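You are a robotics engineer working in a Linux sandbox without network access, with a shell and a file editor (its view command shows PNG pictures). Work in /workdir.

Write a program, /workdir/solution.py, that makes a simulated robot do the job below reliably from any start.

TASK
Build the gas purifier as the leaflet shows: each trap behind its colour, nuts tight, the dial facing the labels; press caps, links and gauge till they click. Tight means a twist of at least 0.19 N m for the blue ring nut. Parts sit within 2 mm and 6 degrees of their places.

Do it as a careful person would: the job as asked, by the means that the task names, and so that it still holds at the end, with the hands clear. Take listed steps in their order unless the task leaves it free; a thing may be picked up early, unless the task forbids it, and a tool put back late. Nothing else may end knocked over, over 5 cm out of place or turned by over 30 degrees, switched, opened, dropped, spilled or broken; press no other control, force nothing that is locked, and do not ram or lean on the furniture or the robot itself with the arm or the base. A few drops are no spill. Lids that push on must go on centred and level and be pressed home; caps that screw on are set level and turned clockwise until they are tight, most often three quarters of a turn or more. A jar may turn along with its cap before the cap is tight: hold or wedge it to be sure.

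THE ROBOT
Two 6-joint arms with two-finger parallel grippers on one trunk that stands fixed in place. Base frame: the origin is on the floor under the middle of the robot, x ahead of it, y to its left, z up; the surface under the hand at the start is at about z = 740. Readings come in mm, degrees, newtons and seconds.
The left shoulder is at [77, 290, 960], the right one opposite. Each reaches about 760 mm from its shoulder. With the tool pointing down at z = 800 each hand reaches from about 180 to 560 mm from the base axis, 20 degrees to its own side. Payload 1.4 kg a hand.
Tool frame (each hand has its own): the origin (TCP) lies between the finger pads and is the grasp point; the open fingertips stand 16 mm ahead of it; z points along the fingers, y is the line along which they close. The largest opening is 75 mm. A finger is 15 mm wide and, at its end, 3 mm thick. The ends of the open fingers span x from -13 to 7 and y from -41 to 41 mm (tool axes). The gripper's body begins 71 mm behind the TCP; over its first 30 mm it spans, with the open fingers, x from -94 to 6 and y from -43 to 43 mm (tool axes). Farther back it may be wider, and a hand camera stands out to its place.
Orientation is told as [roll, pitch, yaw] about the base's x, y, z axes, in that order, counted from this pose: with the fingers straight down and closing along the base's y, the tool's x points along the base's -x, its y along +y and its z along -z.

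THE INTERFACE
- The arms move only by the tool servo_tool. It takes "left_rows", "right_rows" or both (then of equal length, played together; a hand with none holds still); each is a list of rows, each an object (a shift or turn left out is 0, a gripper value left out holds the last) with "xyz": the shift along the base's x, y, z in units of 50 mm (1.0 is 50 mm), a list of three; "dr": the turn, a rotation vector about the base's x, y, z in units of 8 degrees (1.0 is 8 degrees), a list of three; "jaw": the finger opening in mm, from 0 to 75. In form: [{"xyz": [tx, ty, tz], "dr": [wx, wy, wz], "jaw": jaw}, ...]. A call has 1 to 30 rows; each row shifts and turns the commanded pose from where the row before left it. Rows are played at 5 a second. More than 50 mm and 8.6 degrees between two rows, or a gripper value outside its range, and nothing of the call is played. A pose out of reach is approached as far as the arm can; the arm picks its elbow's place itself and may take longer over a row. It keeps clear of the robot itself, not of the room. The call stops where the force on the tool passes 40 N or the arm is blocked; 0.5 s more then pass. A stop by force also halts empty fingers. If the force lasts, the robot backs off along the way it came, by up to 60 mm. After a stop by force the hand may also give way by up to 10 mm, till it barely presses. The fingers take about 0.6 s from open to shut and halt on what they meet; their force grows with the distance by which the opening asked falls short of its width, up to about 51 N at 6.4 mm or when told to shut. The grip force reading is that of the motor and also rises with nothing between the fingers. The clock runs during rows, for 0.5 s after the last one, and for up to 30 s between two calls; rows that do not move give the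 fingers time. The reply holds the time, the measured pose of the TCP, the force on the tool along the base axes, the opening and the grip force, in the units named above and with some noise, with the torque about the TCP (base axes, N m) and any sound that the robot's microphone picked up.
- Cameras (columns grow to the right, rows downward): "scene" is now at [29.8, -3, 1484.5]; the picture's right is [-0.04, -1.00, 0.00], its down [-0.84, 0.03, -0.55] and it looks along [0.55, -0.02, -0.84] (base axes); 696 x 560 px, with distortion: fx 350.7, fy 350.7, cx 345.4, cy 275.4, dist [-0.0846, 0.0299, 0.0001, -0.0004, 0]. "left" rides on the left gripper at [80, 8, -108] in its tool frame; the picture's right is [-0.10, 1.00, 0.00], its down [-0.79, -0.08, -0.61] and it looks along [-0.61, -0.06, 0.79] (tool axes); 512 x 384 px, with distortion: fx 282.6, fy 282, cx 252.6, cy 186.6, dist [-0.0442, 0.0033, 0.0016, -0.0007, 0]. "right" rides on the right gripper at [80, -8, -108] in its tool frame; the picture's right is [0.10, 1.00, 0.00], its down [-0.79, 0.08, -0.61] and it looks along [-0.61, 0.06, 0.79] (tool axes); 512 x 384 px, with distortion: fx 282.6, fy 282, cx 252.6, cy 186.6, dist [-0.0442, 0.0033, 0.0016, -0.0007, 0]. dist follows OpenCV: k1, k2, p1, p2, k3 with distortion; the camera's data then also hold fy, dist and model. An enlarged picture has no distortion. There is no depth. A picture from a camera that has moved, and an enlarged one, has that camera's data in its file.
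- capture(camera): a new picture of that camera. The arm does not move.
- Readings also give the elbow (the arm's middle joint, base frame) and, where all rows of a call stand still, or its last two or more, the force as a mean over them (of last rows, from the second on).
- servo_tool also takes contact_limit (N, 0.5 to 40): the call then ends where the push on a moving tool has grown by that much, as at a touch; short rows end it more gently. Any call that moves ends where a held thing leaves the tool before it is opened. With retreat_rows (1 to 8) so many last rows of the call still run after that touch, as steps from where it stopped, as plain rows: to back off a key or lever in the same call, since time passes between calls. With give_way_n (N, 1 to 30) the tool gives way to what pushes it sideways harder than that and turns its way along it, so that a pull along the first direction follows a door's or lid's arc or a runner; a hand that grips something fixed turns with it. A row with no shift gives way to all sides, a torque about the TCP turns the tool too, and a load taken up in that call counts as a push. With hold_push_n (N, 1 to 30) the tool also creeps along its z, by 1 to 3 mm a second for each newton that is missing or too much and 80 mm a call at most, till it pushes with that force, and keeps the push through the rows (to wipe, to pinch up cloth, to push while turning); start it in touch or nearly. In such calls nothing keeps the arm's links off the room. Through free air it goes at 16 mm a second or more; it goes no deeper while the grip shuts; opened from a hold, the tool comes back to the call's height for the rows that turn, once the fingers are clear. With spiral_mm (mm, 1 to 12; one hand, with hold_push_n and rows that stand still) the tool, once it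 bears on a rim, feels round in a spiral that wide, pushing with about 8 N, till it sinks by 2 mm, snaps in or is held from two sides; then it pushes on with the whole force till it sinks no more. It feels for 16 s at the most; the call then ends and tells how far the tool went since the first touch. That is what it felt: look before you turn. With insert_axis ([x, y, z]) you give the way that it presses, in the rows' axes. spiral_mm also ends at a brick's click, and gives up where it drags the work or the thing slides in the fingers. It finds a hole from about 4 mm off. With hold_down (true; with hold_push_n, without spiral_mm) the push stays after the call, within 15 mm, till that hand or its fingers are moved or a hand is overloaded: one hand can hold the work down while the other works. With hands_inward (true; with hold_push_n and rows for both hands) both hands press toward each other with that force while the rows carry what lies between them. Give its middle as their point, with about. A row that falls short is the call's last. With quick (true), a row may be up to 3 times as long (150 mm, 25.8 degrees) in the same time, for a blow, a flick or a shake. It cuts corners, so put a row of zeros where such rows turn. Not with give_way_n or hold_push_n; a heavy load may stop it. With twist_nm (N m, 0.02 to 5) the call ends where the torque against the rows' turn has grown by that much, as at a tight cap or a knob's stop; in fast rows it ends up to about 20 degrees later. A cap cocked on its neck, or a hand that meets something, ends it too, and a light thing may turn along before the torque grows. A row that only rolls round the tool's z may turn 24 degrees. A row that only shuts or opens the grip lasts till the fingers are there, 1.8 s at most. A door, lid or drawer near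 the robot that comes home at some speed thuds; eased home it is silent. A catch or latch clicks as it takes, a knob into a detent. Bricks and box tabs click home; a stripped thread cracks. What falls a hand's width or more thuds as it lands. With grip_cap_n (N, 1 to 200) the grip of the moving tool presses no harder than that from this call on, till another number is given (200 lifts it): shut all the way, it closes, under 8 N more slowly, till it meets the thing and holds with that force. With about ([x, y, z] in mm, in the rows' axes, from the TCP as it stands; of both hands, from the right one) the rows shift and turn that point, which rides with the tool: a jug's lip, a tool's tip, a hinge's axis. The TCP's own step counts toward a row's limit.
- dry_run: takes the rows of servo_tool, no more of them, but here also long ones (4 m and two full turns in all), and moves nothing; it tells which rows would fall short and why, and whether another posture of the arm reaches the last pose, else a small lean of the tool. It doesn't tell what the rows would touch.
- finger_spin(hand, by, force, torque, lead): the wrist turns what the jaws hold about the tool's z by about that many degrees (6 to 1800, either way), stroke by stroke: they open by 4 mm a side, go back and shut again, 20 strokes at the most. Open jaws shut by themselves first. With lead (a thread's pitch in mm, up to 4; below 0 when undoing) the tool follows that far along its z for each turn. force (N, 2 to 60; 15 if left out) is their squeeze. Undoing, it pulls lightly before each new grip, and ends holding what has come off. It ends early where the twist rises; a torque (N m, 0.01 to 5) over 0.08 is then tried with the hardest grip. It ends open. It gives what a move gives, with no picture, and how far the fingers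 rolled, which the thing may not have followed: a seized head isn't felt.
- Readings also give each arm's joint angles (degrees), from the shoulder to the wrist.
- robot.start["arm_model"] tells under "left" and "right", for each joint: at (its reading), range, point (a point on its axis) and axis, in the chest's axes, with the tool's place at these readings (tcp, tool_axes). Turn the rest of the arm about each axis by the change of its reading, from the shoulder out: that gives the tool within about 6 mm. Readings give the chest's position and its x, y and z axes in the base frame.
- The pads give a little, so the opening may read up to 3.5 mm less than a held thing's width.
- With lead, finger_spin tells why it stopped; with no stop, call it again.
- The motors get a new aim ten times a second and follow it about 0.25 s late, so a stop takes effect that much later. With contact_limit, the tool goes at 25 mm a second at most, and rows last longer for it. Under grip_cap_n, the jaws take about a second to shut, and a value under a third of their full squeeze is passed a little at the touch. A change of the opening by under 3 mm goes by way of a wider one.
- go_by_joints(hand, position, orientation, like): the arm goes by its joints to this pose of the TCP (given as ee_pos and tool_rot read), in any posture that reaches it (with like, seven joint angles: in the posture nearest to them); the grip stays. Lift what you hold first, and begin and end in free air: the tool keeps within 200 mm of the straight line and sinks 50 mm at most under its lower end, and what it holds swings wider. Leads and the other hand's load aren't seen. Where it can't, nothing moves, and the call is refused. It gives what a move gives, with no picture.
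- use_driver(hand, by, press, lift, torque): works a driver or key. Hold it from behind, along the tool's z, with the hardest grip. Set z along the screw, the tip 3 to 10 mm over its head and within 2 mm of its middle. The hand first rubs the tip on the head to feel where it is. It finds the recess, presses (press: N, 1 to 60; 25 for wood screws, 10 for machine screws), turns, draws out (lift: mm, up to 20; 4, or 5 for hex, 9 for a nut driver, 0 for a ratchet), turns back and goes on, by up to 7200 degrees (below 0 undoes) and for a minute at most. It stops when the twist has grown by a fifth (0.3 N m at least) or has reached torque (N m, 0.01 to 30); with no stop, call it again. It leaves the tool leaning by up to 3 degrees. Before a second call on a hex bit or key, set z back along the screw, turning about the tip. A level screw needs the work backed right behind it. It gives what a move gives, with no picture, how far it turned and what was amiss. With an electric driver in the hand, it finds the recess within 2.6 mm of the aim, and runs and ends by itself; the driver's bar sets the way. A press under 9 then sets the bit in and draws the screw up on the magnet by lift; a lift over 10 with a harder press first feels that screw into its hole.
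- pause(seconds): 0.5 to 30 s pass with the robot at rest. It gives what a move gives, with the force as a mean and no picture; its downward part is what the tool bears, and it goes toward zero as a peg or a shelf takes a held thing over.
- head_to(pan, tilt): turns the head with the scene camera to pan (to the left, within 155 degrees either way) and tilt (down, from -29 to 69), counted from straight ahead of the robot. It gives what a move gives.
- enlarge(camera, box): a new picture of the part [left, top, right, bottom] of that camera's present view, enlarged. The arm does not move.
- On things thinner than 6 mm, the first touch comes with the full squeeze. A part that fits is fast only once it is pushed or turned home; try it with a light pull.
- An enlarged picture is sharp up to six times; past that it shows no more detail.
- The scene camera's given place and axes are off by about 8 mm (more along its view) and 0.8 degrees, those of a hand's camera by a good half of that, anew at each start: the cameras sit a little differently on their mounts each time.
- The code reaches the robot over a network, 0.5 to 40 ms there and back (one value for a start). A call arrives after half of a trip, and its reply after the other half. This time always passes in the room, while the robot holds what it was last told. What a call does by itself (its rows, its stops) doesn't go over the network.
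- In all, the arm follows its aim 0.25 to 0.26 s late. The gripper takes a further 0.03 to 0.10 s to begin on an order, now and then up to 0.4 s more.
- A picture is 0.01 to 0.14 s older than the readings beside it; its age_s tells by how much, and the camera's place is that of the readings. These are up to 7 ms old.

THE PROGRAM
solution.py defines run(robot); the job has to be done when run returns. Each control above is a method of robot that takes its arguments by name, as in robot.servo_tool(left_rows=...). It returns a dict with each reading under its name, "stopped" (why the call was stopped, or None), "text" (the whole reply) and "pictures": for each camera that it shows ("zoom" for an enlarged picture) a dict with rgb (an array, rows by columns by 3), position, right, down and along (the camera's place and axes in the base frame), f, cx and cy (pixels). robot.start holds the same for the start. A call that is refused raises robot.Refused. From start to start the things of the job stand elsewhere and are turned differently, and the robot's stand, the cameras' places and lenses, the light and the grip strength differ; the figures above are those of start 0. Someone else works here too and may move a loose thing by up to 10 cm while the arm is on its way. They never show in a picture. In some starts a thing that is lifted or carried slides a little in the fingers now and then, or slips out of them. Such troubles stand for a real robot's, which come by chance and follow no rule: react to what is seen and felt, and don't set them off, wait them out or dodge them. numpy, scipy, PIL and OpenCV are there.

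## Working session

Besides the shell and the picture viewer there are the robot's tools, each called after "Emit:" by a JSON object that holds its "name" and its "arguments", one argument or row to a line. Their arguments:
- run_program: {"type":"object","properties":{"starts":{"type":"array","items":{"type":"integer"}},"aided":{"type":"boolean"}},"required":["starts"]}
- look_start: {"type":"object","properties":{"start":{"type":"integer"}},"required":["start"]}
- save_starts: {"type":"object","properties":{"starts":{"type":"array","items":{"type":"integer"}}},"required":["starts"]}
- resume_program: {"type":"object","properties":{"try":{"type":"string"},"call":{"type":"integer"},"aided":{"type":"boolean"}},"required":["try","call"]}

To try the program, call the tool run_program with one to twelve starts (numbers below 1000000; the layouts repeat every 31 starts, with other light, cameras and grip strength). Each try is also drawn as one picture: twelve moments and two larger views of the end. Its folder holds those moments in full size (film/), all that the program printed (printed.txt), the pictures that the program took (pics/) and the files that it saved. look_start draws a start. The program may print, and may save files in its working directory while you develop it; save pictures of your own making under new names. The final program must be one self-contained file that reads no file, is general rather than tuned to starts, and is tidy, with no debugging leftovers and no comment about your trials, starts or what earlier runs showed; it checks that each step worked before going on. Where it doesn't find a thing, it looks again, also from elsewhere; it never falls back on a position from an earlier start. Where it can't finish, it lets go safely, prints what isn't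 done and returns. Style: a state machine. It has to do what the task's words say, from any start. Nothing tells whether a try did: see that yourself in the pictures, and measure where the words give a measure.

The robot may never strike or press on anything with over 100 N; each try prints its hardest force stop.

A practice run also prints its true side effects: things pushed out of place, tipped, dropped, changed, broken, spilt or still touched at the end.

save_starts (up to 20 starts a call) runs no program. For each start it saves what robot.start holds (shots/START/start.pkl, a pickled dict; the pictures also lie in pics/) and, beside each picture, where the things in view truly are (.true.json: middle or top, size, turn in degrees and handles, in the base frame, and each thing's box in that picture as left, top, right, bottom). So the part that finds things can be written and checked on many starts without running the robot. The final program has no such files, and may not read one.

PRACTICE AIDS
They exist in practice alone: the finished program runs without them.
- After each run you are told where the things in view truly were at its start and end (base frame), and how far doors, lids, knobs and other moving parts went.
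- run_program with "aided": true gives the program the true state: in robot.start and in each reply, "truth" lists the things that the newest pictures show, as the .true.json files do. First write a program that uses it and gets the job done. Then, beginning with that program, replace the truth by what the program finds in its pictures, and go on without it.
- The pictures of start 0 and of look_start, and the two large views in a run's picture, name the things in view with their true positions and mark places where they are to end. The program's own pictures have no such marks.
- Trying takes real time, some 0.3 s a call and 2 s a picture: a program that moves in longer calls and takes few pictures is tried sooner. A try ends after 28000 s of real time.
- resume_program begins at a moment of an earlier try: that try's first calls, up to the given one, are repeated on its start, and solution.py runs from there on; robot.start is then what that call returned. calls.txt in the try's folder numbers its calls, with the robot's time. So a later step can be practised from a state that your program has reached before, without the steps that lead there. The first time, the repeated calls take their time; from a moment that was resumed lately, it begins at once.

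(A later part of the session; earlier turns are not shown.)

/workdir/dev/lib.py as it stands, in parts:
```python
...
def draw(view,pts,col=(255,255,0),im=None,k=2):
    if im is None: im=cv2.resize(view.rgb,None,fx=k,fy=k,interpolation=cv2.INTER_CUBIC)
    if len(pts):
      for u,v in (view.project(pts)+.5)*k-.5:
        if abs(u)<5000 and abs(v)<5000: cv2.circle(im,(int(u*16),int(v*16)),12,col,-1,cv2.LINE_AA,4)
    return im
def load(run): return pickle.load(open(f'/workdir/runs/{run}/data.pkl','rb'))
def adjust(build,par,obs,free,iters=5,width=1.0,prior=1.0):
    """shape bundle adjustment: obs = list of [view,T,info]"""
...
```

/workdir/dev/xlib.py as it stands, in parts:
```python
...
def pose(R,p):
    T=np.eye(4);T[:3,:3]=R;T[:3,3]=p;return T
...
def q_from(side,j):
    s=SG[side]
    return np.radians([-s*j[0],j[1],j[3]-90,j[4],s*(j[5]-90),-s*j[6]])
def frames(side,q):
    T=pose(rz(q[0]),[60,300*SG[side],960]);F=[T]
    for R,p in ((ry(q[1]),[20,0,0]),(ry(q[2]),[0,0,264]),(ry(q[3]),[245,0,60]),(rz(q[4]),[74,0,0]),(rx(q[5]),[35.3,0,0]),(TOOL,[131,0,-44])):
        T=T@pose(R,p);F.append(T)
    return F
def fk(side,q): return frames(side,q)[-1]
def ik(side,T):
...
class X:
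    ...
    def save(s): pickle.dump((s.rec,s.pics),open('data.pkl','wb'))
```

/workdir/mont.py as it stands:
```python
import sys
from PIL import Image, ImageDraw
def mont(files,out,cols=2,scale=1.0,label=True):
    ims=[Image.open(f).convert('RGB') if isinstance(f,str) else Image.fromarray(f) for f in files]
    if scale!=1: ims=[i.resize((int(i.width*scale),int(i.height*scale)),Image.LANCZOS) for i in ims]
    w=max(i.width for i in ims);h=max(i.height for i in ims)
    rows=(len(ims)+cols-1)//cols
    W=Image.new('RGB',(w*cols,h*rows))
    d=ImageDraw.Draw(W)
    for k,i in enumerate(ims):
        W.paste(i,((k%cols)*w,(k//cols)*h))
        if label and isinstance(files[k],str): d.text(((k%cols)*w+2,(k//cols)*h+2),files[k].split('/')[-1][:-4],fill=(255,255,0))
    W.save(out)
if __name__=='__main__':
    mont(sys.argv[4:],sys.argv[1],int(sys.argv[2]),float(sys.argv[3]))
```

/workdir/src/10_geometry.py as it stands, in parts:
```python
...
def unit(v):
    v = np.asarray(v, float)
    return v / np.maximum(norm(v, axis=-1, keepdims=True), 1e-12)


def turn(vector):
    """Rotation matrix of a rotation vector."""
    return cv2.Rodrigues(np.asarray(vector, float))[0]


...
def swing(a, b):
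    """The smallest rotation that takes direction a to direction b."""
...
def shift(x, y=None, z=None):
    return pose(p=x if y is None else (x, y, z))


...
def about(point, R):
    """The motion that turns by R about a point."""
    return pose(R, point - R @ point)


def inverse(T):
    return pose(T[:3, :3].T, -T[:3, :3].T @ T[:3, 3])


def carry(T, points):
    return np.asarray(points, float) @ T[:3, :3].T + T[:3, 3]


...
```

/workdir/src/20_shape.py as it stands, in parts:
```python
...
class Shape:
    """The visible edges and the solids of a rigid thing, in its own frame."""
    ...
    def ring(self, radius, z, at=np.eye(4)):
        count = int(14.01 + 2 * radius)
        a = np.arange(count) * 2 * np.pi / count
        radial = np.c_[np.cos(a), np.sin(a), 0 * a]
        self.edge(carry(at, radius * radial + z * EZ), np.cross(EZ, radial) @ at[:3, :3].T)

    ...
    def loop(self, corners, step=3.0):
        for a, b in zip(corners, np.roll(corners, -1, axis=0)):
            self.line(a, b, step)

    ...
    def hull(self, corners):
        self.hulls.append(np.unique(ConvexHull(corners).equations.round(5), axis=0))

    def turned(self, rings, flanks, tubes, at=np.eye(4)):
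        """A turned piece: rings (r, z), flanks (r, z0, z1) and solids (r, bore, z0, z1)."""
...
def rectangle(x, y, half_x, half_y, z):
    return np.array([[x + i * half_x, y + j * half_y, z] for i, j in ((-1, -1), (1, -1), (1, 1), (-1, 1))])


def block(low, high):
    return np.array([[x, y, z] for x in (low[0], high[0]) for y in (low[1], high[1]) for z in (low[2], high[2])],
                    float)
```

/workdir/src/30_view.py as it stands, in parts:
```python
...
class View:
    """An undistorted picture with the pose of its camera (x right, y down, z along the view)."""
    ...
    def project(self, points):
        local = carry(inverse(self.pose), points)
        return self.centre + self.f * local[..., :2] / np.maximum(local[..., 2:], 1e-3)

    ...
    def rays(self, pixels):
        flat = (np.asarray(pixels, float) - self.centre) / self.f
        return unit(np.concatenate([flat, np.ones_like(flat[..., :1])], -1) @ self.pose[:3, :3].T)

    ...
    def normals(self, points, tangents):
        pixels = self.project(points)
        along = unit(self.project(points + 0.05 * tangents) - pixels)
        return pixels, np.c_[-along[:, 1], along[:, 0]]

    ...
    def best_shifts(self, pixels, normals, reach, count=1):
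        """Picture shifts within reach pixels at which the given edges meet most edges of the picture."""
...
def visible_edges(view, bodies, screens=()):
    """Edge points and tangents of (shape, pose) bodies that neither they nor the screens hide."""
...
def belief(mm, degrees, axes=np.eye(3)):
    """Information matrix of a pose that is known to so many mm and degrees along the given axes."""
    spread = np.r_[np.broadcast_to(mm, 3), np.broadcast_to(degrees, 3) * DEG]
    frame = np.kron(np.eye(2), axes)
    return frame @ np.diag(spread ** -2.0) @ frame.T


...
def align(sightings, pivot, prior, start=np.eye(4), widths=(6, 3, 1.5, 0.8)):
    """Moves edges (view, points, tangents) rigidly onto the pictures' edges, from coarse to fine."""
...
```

View /workdir/pics/a.png

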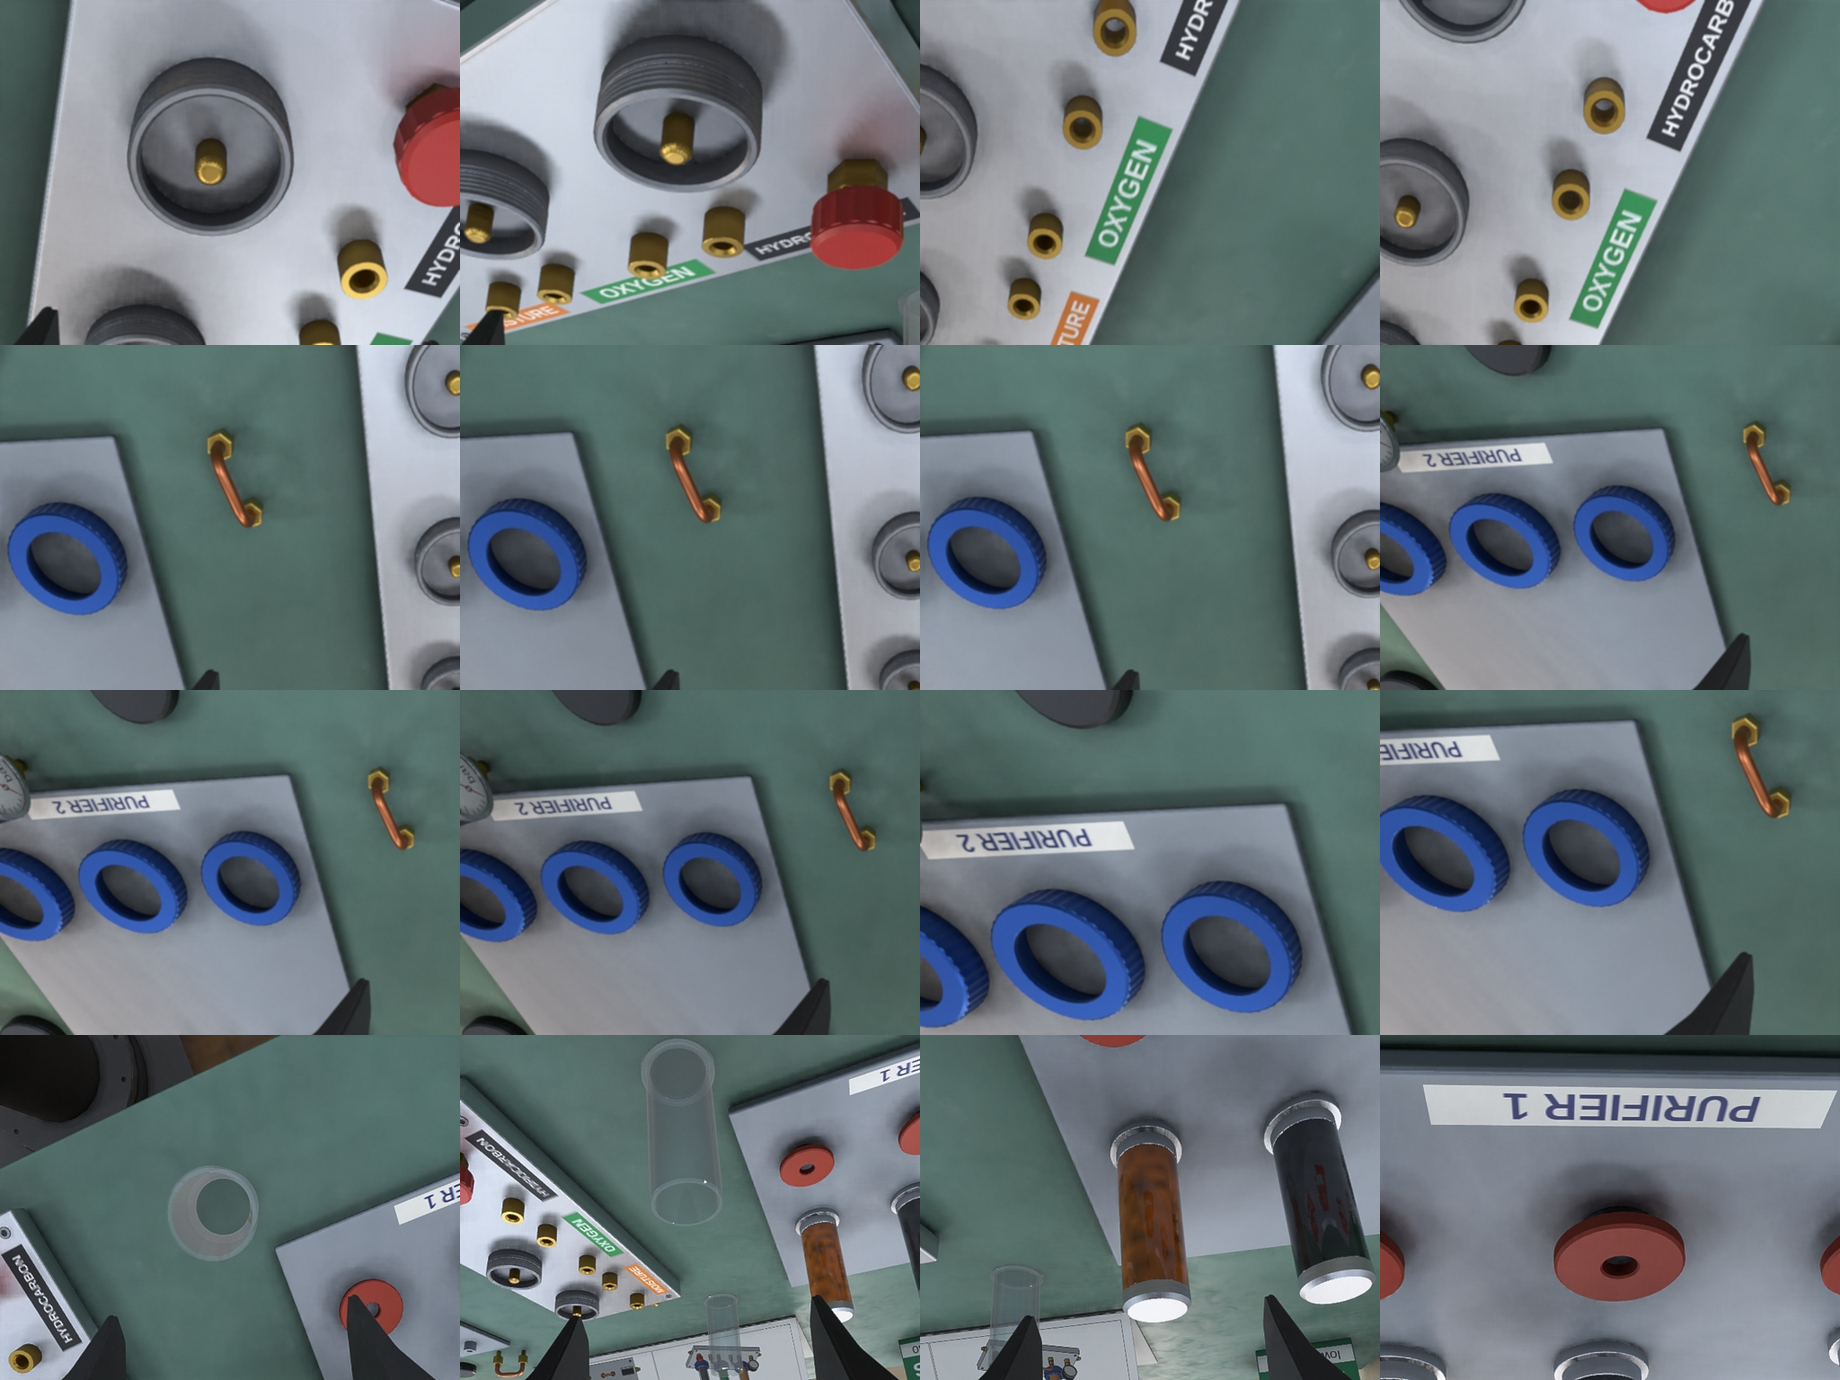

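```bash
cd /workdir/dev; python3 - <<'EOF'
from lib import *
import xlib
rec,_=load('007_start9')
n=0
for name,k,r,cmd in rec:
    if name=='servo_tool':
        h='right' if 'right_rows' in k else 'left'
        extra=[l for l in r['text'].split('\n') if not l.startswith(('left_','right_','chest','head','time'))]
        qc=xlib.ik(h,cmd[h])
        if n<14 or (h=='left' and r['stopped']): print(h,len(k[h+'_rows']),r['time'],r[h+'_ee_pos'],cmd[h][:3,3].round(),(xlib.q_from(h,r[h+'_joint angles'])/DEG).round(),None if qc is None else (qc/DEG).round(),extra)
        n+=1
EOF
```

```text
right 25 9.3 [333.0, 25.2, 855.0] [331.  23. 851.] [ 48.  39. -10.  53.  -4.  33.] [ 48.  39. -10.  54.  -4.  33.] ["right joints allow a turn about the tool's z of: [80.0, -160.0]"]
right 19 13.6 [334.9, 24.2, 857.3] [331.  24. 851.] [ 51.  39. -10.  54.   4. -33.] [ 52.  39. -10.  54.   4. -33.] ["right joints allow a turn about the tool's z of: [160.0, -80.0]"]
right 23 18.7 [310.5, 29.9, 850.4] [308.  27. 847.] [ 56.  30.   6.  43. -22.  64.] [ 57.  30.   7.  43. -23.  65.] ["right joints allow a turn about the tool's z of: [50.0, -190.0]"]
right 27 24.7 [340.6, 2.8, 852.0] [339.   1. 847.] [ 44.  30.   6.  43.  22. -64.] [ 43.  30.   7.  43.  23. -65.] ["right joints allow a turn about the tool's z of: [190.0, -50.0]"]
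right 18 28.8 [310.2, -2.3, 847.0] [308.  -5. 842.] [50. 13. 36.  5.  0. -0.] [50. 14. 37.  4.  0. -0.] ["right joints allow a turn about the tool's z of: [120.0, -120.0]"]
right 3 29.9 [308.5, -7.2, 933.7] [308.  -5. 942.] [50.  5. 24. 27.  0. -0.] [50.  4. 23. 28.  0. -0.] ["right joints allow a turn about the tool's z of: [120.0, -120.0]"]
right 14 32.1 [360.2, 77.0, 926.9] [369.  82. 849.] [ 50.  61. -66.  88.  -5.  32.] [ 50.  60. -46.  69.  -4.  33.] ['right hand out of reach, approached as far as the arm can: row 8 (row 8: joint 4 at its end (1 is at the shoulder); short by 6.0 mm and 2.0 degrees)', "right joints allow a turn about the tool's z of: [80.0, 0.0]"]
right 20 32.9 [363.4, 79.0, 934.0] [369.  82. 849.] [ 50.  60. -67.  88.  -5.  32.] [ 52.  60. -46.  69.   4. -33.] ['right hand out of reach, approached as far as the arm can: row 1 (row 1: joint 4 at its end (1 is at the shoulder); short by 19.0 mm and 0.0 degrees)', "right joints allow a turn about the tool's z of: [80.0, 0.0]"]
right 23 33.6 [362.2, 77.7, 933.1] [346.  86. 845.] [ 50.  60. -66.  88.  -5.  32.] [ 57.  45. -18.  52. -23.  64.] ['right hand out of reach, approached as far as the arm can: row 1 (row 1: joint 4 at its end (1 is at the shoulder); short by 24.0 mm and 0.0 degrees)', "right joints allow a turn about the tool's z of: [80.0, 0.0]"]
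right 27 34.4 [361.5, 75.8, 937.0] [377.  60. 845.] [ 50.  59. -65.  88.  -4.  32.] [ 45.  45. -18.  52.  23. -64.] ['right hand out of reach, approached as far as the arm can: row 1 (row 1: joint 4 at its end (1 is at the shoulder); short by 26.0 mm and 0.0 degrees)', "right joints allow a turn about the tool's z of: [80.0, 0.0]"]
right 18 35.1 [361.0, 74.5, 937.5] [346.  54. 840.] [ 50.  60. -66.  89.  -4.  32.] [51. 27. 19.  9.  0. -0.] ['right hand out of reach, approached as far as the arm can: row 1 (row 1: joint 4 at its end (1 is at the shoulder); short by 27.0 mm and 0.0 degrees)', "right joints allow a turn about the tool's z of: [80.0, 0.0]"]
right 3 35.8 [360.9, 74.2, 941.8] [346.  54. 940.] [ 50.  58. -65.  88.  -4.  32.] [51. 19.  6. 30.  0. -0.] ['right hand out of reach, approached as far as the arm can: row 1 (row 1: joint 4 at its end (1 is at the shoulder); short by 29.0 mm and 0.0 degrees)', "right joints allow a turn about the tool's z of: [80.0, 0.0]"]
right 18 37.5 [386.8, -20.2, 940.0] [ 407. -179.  838.] [ 37.  48. -44.  88.  -1.  45.] [17. 29. 10. 44. -4. 33.] ['right hand out of reach, approached as far as the arm can: row 6 (row 6: joint 4 at its end (1 is at the shoulder); short by 11.0 mm and 3.0 degrees)', "right joints allow a turn about the tool's z of: [70.0, 0.0]"]
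right 19 38.3 [383.8, -22.4, 941.5] [ 407. -179.  838.] [ 37.  47. -43.  88.  -1.  45.] [ 21.  29.  10.  44.   4. -33.] ['right hand out of reach, approached as far as the arm can: row 1 (row 1: joint 4 at its end (1 is at the shoulder); short by 28.0 mm and 0.0 degrees)', "right joints allow a turn about the tool's z of: [70.0, 0.0]"]
```

```bash
cd /workdir/dev; python3 - <<'EOF'
from lib import *
import xlib
for run in ('007_start1','007_start4'):
  rec,_=load(run)
  for h in ('left','right'):
    E=[];Tq=[]
    for name,k,r,cmd in rec:
        if name=='servo_tool' and h+'_rows' in k:
            q=xlib.q_from(h,r[h+'_joint angles']);F=xlib.frames(h,q);ax=[2,1,1,1,2,0]
            J=np.array([np.r_[np.cross(F[j][:3,ax[j]],F[6][:3,3]-F[j][:3,3])/1000,F[j][:3,ax[j]]] for j in range(6)])
            Tq.append(J@np.r_[r[h+'_ft_force'],r[h+'_moment']]);E.append(q-xlib.ik(h,cmd[h]))
    E=np.array(E);Tq=np.array(Tq)
    print(run,h,'K',np.array([np.polyfit(E[:,j],Tq[:,j],1)[0] for j in range(6)]),'bias',E[35:59].mean(0)/DEG,'fric',np.abs(E[35:59]).mean(0)/DEG)
rec,pics=load('006_start1')
J=[p for p in pics if p['tag']=='jaw']
ims=[]
for p in (J[2],J[8]):
    im=cv2.resize((255*(p['rgb'][130:,:]/255)**.6).astype('u1'),None,fx=3,fy=3,interpolation=cv2.INTER_CUBIC);ims.append(im);print(p['gap'],p['f'],p['cx'],p['cy'])
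mont(ims,'/workdir/pics/a.png',1,1)
EOF
```

```text
007_start1 left K [ 8.26  2.12 18.    2.82  4.12  1.57] bias [-0.08  0.01  0.02 -0.06  0.   -0.01] fric [0.29 0.62 0.57 0.35 0.33 0.33]
007_start1 right K [-5.87  3.91 26.3  -7.6   2.29  0.5 ] bias [-0.    0.03  0.07  0.16  0.08  0.02] fric [0.23 0.67 0.39 0.33 0.31 0.26]
007_start4 left K [ 7.17  8.53 16.8  -0.86  5.    2.21] bias [-0.05 -0.02  0.06  0.    0.03 -0.08] fric [0.22 0.68 0.4  0.38 0.27 0.32]
007_start4 right K [14.29  5.33 26.61 -2.05  1.49  2.67] bias [-0.01  0.11  0.04  0.1   0.02  0.07] fric [0.21 0.73 0.41 0.34 0.33 0.33]
{'left': 74.8, 'right': 20.1} 265.2 251.6 187.5
{'left': 74.8, 'right': 75.2} 265.2 251.6 187.5
```

View /workdir/pics/a.png

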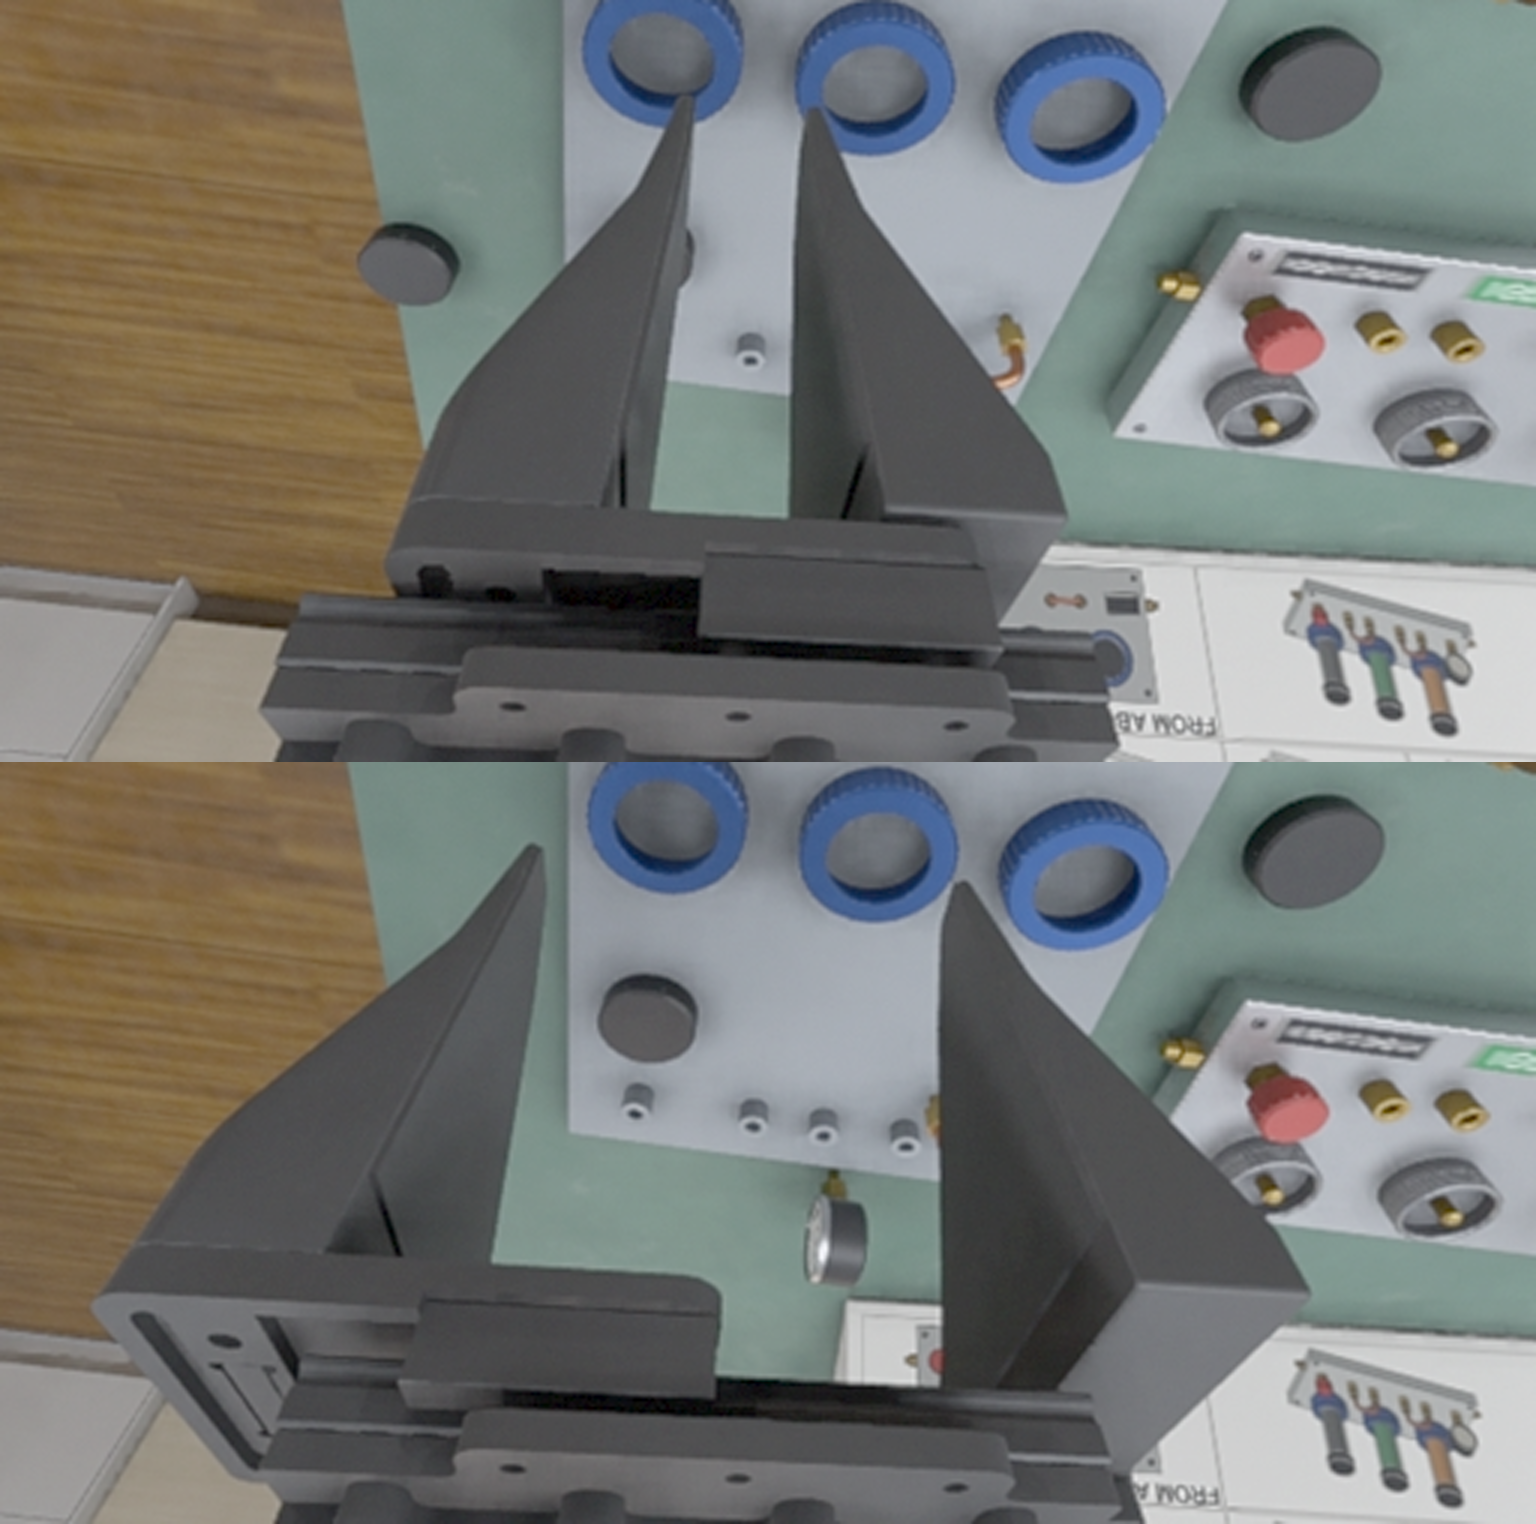

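```bash
cd /workdir/dev; cat > g1.py <<'EOF'
from lib import *
import xlib
rec,pics=load('006_start1')
J=[p for p in pics if p['tag']=='jaw'];p=J[2];v=View(p)
M=np.mean([inverse(p['T']['right'])@View(p).given for p in pics if p['cam']=='right'],0);print(M.round(4).tolist())
print(np.mean([inverse(p['T']['left'])@View(p).given for p in pics if p['cam']=='left'],0).round(4).tolist())
v.pose=M@pose(turn(np.array([-.58,-.07,-.25])*DEG),[2.32,-6.96,-.19])
px=lambda X,Y:np.array([(X+.5)/3-.5,((Y%762)+.5)/3-.5+130])
def tri(a,b,s):
    ra,rb=v.rays(px(*a)),v.rays(px(*b));oa,ob=v.eye-s*EY*10.05,v.eye-s*EY*37.6
    t=np.linalg.lstsq(np.c_[ra,-rb],ob-oa,rcond=None)[0];return (oa+ra*t[0]+ob+rb*t[1])/2
for n,a,b,s in [('tip',(688,96),(536,845),-1),('kink',(637,188),(452,940),-1),('shoulder',(462,385),(210,1138),-1),('crease',(412,497),(133,1243),-1),('corner',(388,555),(93,1305),-1),('barend',(975,530),(720,1290),-1),('rack',(706,543),(421,1299),-1),('slit',(622,432),(372,1168),-1),('tip',(815,108),(962,882),1),('kink',(862,205),(1030,975),1),('shoulder',(1047,452),(1272,1218),1),('outer',(1066,518),(1310,1291),1),('inner',(886,510),(1138,1283),1)]: print(n,s,tri(a,b,s))
for b,s in [((541,848),-1),((545,885),-1),((530,1000),-1),((492,1262),-1),((372,1168),-1),((957,884),1),((941,930),1),((943,1385),1),((1108,1212),1),((975,1385),1)]:
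    r=v.rays(px(*b));print(s,v.eye+r*(s*37.6-v.eye[1])/r[1])
G=[p for p in pics if p['tag']=='grip'];ims=[]
for p,plane in ((G[5],'y'),(G[7],'y'),(G[0],'x')):
    v=View(p);T=xlib.fk('right',p['q']['right']+np.array([.73,.76,-1.26,3.4,-3.01,-2.1])*DEG)
    a,b=np.meshgrid(np.arange(-130,130,.5),np.arange(40,-280,-.5))
    P=np.stack([a,a*0,b] if plane=='y' else [a*0-44,a,b],-1);print(carry(inverse(T),v.eye))
    im=cv2.remap((255*(p['rgb']/255)**.7).astype('u1'),v.project(carry(T,P)).astype('f4'),None,cv2.INTER_CUBIC)
    im[::3,20::40]=(0,255,255);im[::40,::3]=(0,255,255);im[::2,260]=(255,255,0);im[80::200,::2]=(255,255,0);ims.append(im)
mont(ims,'/workdir/pics/a.png',3,1)
EOF
python3 g1.py
```

```text
[[0.0971, -0.786, -0.6106, 80.2756], [0.9953, 0.0771, 0.059, -8.6549], [0.0007, -0.6135, 0.7897, -107.5805], [0.0, 0.0, 0.0, 1.0]]
[[-0.0982, -0.786, -0.6103, 80.3348], [0.9952, -0.0775, -0.0603, 7.207], [0.0001, -0.6133, 0.7899, -108.1193], [0.0, 0.0, 0.0, 1.0]]
tip -1 [ 5.69 -1.81 19.56]
kink -1 [  7.61  -7.52 -10.54]
shoulder -1 [  7.73 -22.86 -47.92]
crease -1 [  6.11 -24.51 -60.21]
corner -1 [  5.18 -25.08 -65.94]
barend -1 [  5.09  34.86 -60.53]
rack -1 [  8.08   5.84 -64.82]
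slit -1 [  7.46  -4.15 -51.4 ]
tip 1 [ 6.17  1.47 18.62]
kink 1 [ 5.41  7.82 -6.48]
shoulder 1 [  7.34  24.74 -50.52]
outer 1 [  7.74  24.23 -59.21]
inner 1 [  7.93   4.51 -59.55]
-1 [  7.55 -37.6   15.86]
-1 [ -0.94 -37.6   16.61]
-1 [-14.29 -37.6   -0.01]
-1 [-39.18 -37.6  -35.51]
-1 [ 17.03 -37.6  -57.16]
1 [ 6.88 37.6  16.86]
1 [-4.55 37.6  17.7 ]
1 [-50.07  37.6  -46.47]
1 [ 14.74  37.6  -55.4 ]
1 [-35.2   37.6  -52.48]
[-313.27 -434.63 -220.44]
[ 306.75  440.79 -221.68]
[-432.29  318.91 -233.74]
```

View /workdir/pics/a.png

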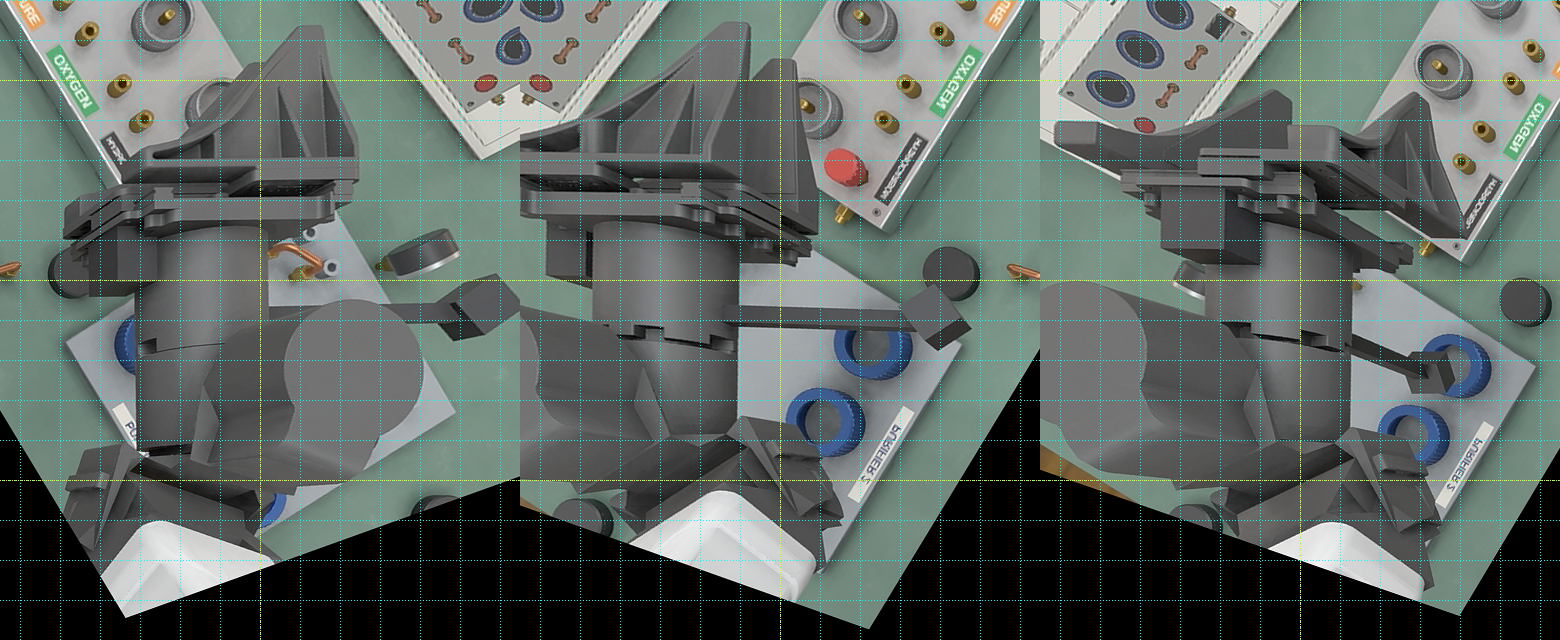

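```bash
cd /workdir/dev
python3 - <<'EOF'
from lib import *
rec,pics=load('007_start9')
L=[p for p in pics if p['tag']=='near socket']
g=lambda a:(255*(a/255)**.7).astype('u1')
ims=[cv2.resize(g(L[0]['rgb'][50:280,125:355]),None,fx=2.5,fy=2.5,interpolation=cv2.INTER_CUBIC),cv2.resize(g(L[2]['rgb'][30:260,110:340]),None,fx=2.5,fy=2.5,interpolation=cv2.INTER_CUBIC)]
from PIL import Image
ims.append(np.array(Image.open('/workdir/runs/004_start1/pics/003_zoom.png').convert('RGB').crop((90,90,550,270)).resize((1150,450),Image.BICUBIC)))
Image.fromarray(np.vstack([np.hstack(ims[:2]),ims[2]])).save('/workdir/pics/a.png')
EOF
```

```text
(no output)
```

View /workdir/pics/a.png

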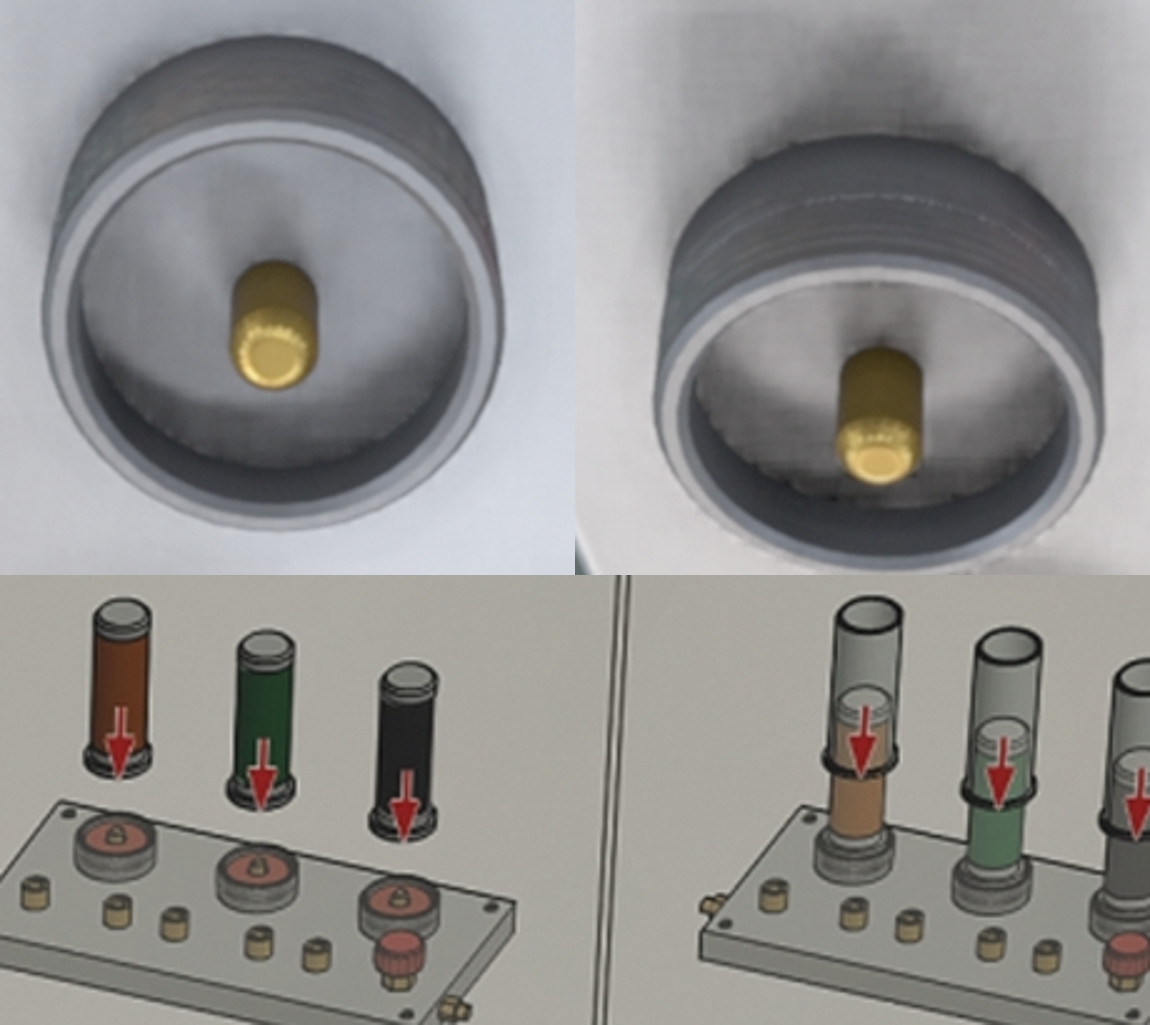

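```bash
cd /workdir/dev; cat > p4.py <<'EOF'
from lib import *
def O(p): return type('o',(),p)
def locate(v,S,T0,info,reach=45,rolls=(-3,0,3),pivot=None):
    P,D=visible_edges(v,[(S,T0)]);best=None
    for roll in rolls:
        M0=about(v.eye,turn(unit(P.mean(0)-v.eye)*roll*DEG))
        px,n=v.normals(carry(M0,P),D@M0[:3,:3].T);c=px.mean(0)
        for s in v.best_shifts(px,n,reach,3):
            M=about(v.eye,swing(v.rays(c),v.rays(c+s)))@M0
            F=align([(v,P,D)],v.eye,info,M)
            if best is None or F.score>best.score: best=F
    return best.motion@T0,best.score
def plate(p):
    g=O(p);S=Shape()
    S.loop(rectangle(0,0,g.hx,g.hy,g.top),8);S.hull(block((-g.hx,-g.hy,0),(g.hx,g.hy,g.top)))
    for x in (-84,0,84):
        S.turned([(g.sro,g.sz),(g.sri,g.sz),(g.sR,g.top),(g.sb,g.sfl),(g.sb,g.sz2),(g.pint,g.pinz)],[(g.sR,g.top,g.sz),(g.pinr,g.sfl,g.pinz-2)],[(21.2,18.7,27,32),(21.2,19.9,27,g.sz),(21.3,0,g.top,g.sfl),(g.pinr,0,g.sfl,g.pinz-1)],shift(x,g.sy,0))
        S.loop(rectangle(x,g.ly,g.lhx,g.lhy,g.top),4)
    for x in (-108,-59,-25,25,59):
        S.turned([(g.pr,g.pz),(g.pri,g.pz),(g.pr,g.top)],[(g.pr,g.top,g.pz)],[(g.pr,0,g.top,g.pz)],shift(x,-30,0))
    S.turned([(g.kr,g.kz)],[],[(13.5,0,32,g.kz),(9,0,20,32)],shift(108,-30,0))
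    for c in rectangle(0,0,g.cx,g.cy,0): S.ring(g.cr,g.top,shift(c))
    return S
def seal(p):
    g=O(p);return Shape().turned([(g.r1,g.h),(g.ri,g.h),(18,.4)],[(18,.5,4.5)],[(18,g.ri,0,g.h-.3)])
def trap(p):
    g=O(p);return Shape().turned([(18,0),(18,g.fz),(g.cr,g.fz),(g.r,g.z1),(g.tr,g.z2),(g.tr,g.z3),(g.tr2,90)],[(g.r,g.z1,g.z2),(g.tr,g.z2,g.z3)],[(18,0,0,g.fz),(g.r,0,0,g.z3),(g.tr,0,g.z2,g.z3),(g.tr2,0,80,90)])
def sleeve(p):
    g=O(p);return Shape(True).turned([(20.5,g.z0),(g.ro,90),(g.ri,90),(g.ri,g.z1)],[(g.ro,4,90)],[])
def nut(p):
    g=O(p);return Shape().turned([(27.8,0),(g.r1,g.h),(g.ri,g.h),(g.rj,g.z1)],[(27.8,1,17)],[(27.6,23,0,17),(27,g.rj,g.z1,g.h)])
def cap(p):
    g=O(p);return Shape().turned([(21.5,0),(g.r1,g.h),(21.5,g.z1)],[(21.5,1,11)],[(21.5,0,0,g.z1),(g.r1,0,0,g.h)])
K=dict(socket=(plate,dict(hx=134.5,hy=67.8,top=20,sy=26,sro=21.3,sri=19.7,sz=34.5,sz2=33,sb=18.5,sfl=27,pinr=4,pint=2.5,pinz=39,pr=7,pri=4.3,pz=31,kr=13,kz=44.3,ly=-56,lhx=31.8,lhy=7,cx=125.2,cy=58.2,cr=3,sR=21.6),'purifier'),
 seal=(seal,dict(r1=17.6,h=5,ri=4.6),'seal'),trap=(trap,dict(fz=3,cr=15,r=14.5,z1=9,tr=15,z2=82,z3=88,tr2=13),'trap'),
 sleeve=(sleeve,dict(z0=1.5,ro=18,ri=16,z1=0),'sleeve'),nut=(nut,dict(r1=27.3,h=18,ri=19,rj=18.7,z1=13),'nut'),cap=(cap,dict(r1=20,h=13,z1=11.5),'cap'))
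if __name__=='__main__':
  _,near=load('007_start9');scene=[[p for p in load(r)[1] if p['cam']=='scene'] for r in('006_start1','006_start9')];ims=[]
  spots=dict(socket=[413,55],seal=[403,355],trap=[483,279],sleeve=[318,221])
  for kind,(build,par,name) in K.items():
    S=build(par);obs=[]
    if kind in spots:
        t=[t for t in scene[1][0]['truth'] if t['centre'][:2]==spots[kind]][0];T0=pose(turn(EZ*t['yaw']*DEG),t['centre'][:2]+[t['foot_top_z'][0]])
        for i,p in enumerate(near):
            if p['tag']=='wide '+kind:
                w=View(p);T,s=locate(w,S,T0,belief(15,3),30);v=View(near[i+1]);v.pose=w.pose
                T=align([(v,*visible_edges(v,[(S,T)]))],T[:3,3],belief(10,5)).motion@T
                obs.append([v,T,belief(10,5)])
                if kind=='socket': obs.append([w,T,belief(10,5)])
    if kind!='socket':
      for pics in scene:
        for t,p in zip(pics[0]['truth'][1:],pics[2:]):
            if t['name'].endswith(name) or t['name'].startswith('seal') and name=='seal':
                v=View(p);T,s=locate(v,S,shift(t['centre'][:2]+[t['foot_top_z'][0]]),belief(15,1.5),70,(0,))
                if s>.3: obs.append([v,T,belief(10,.3)])
    adjust(build,par,obs,[k for k in par if k!='top'],4,1.5);print(kind,len(obs));adjust(build,par,obs,[k for k in par if k!='top'],4,.9)
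    S=build(par)
    for o in (obs[0],obs[-2]):
        P=visible_edges(o[0],[(S,o[1])])[0];c=np.clip(np.median(o[0].project(P),0)*2,250,o[0].size*2-250).astype(int)
        ims.append(draw(o[0],P)[c[1]-250:c[1]+250,c[0]-250:c[0]+250])
  mont(ims,'/workdir/pics/a.png',4,.8)
EOF
python3 p4.py | grep -A1 '^[a-z]* [0-9]*$'
```

```text
socket 10
score 0.634 hx=133.93(0.09) hy=67.20(0.09) sy=26.07(0.06) sro=20.89(0.03) sri=19.46(0.03) sz=34.27(0.05) sz2=34.05(0.06) sb=19.40(0.03) sfl=25.59(0.09) pinr=4.14(0.05) pint=3.19(0.05) pinz=38.30(0.08) pr=7.06(0.02) pri=4.54(0.04) pz=31.66(0.05) kr=13.06(0.05) kz=44.48(0.08) ly=-56.27(0.09) lhx=31.83(0.10) lhy=6.89(0.06) cx=125.21(0.09) cy=57.92(0.11) cr=3.12(0.06) sR=21.66(0.03)
--
seal 11
score 0.91 r1=18.05(0.04) h=3.88(0.10) ri=4.93(0.03)
--
trap 11
score 0.786 fz=0.51(0.11) cr=15.11(0.05) r=14.74(0.03) z1=8.57(0.12) tr=14.91(0.04) z2=81.98(0.09) z3=87.79(0.07) tr2=12.96(0.04)
--
sleeve 12
score 0.687 z0=2.23(0.22) ro=17.92(0.03) ri=15.52(0.03) z1=2.25(0.22)
--
nut 6
score 0.826 r1=26.62(0.05) h=16.89(0.16) ri=18.42(0.04) rj=18.68(0.11) z1=13.26(0.26)
--
cap 6
score 0.87 r1=20.14(0.04) h=13.11(0.14) z1=11.28(0.14)
```

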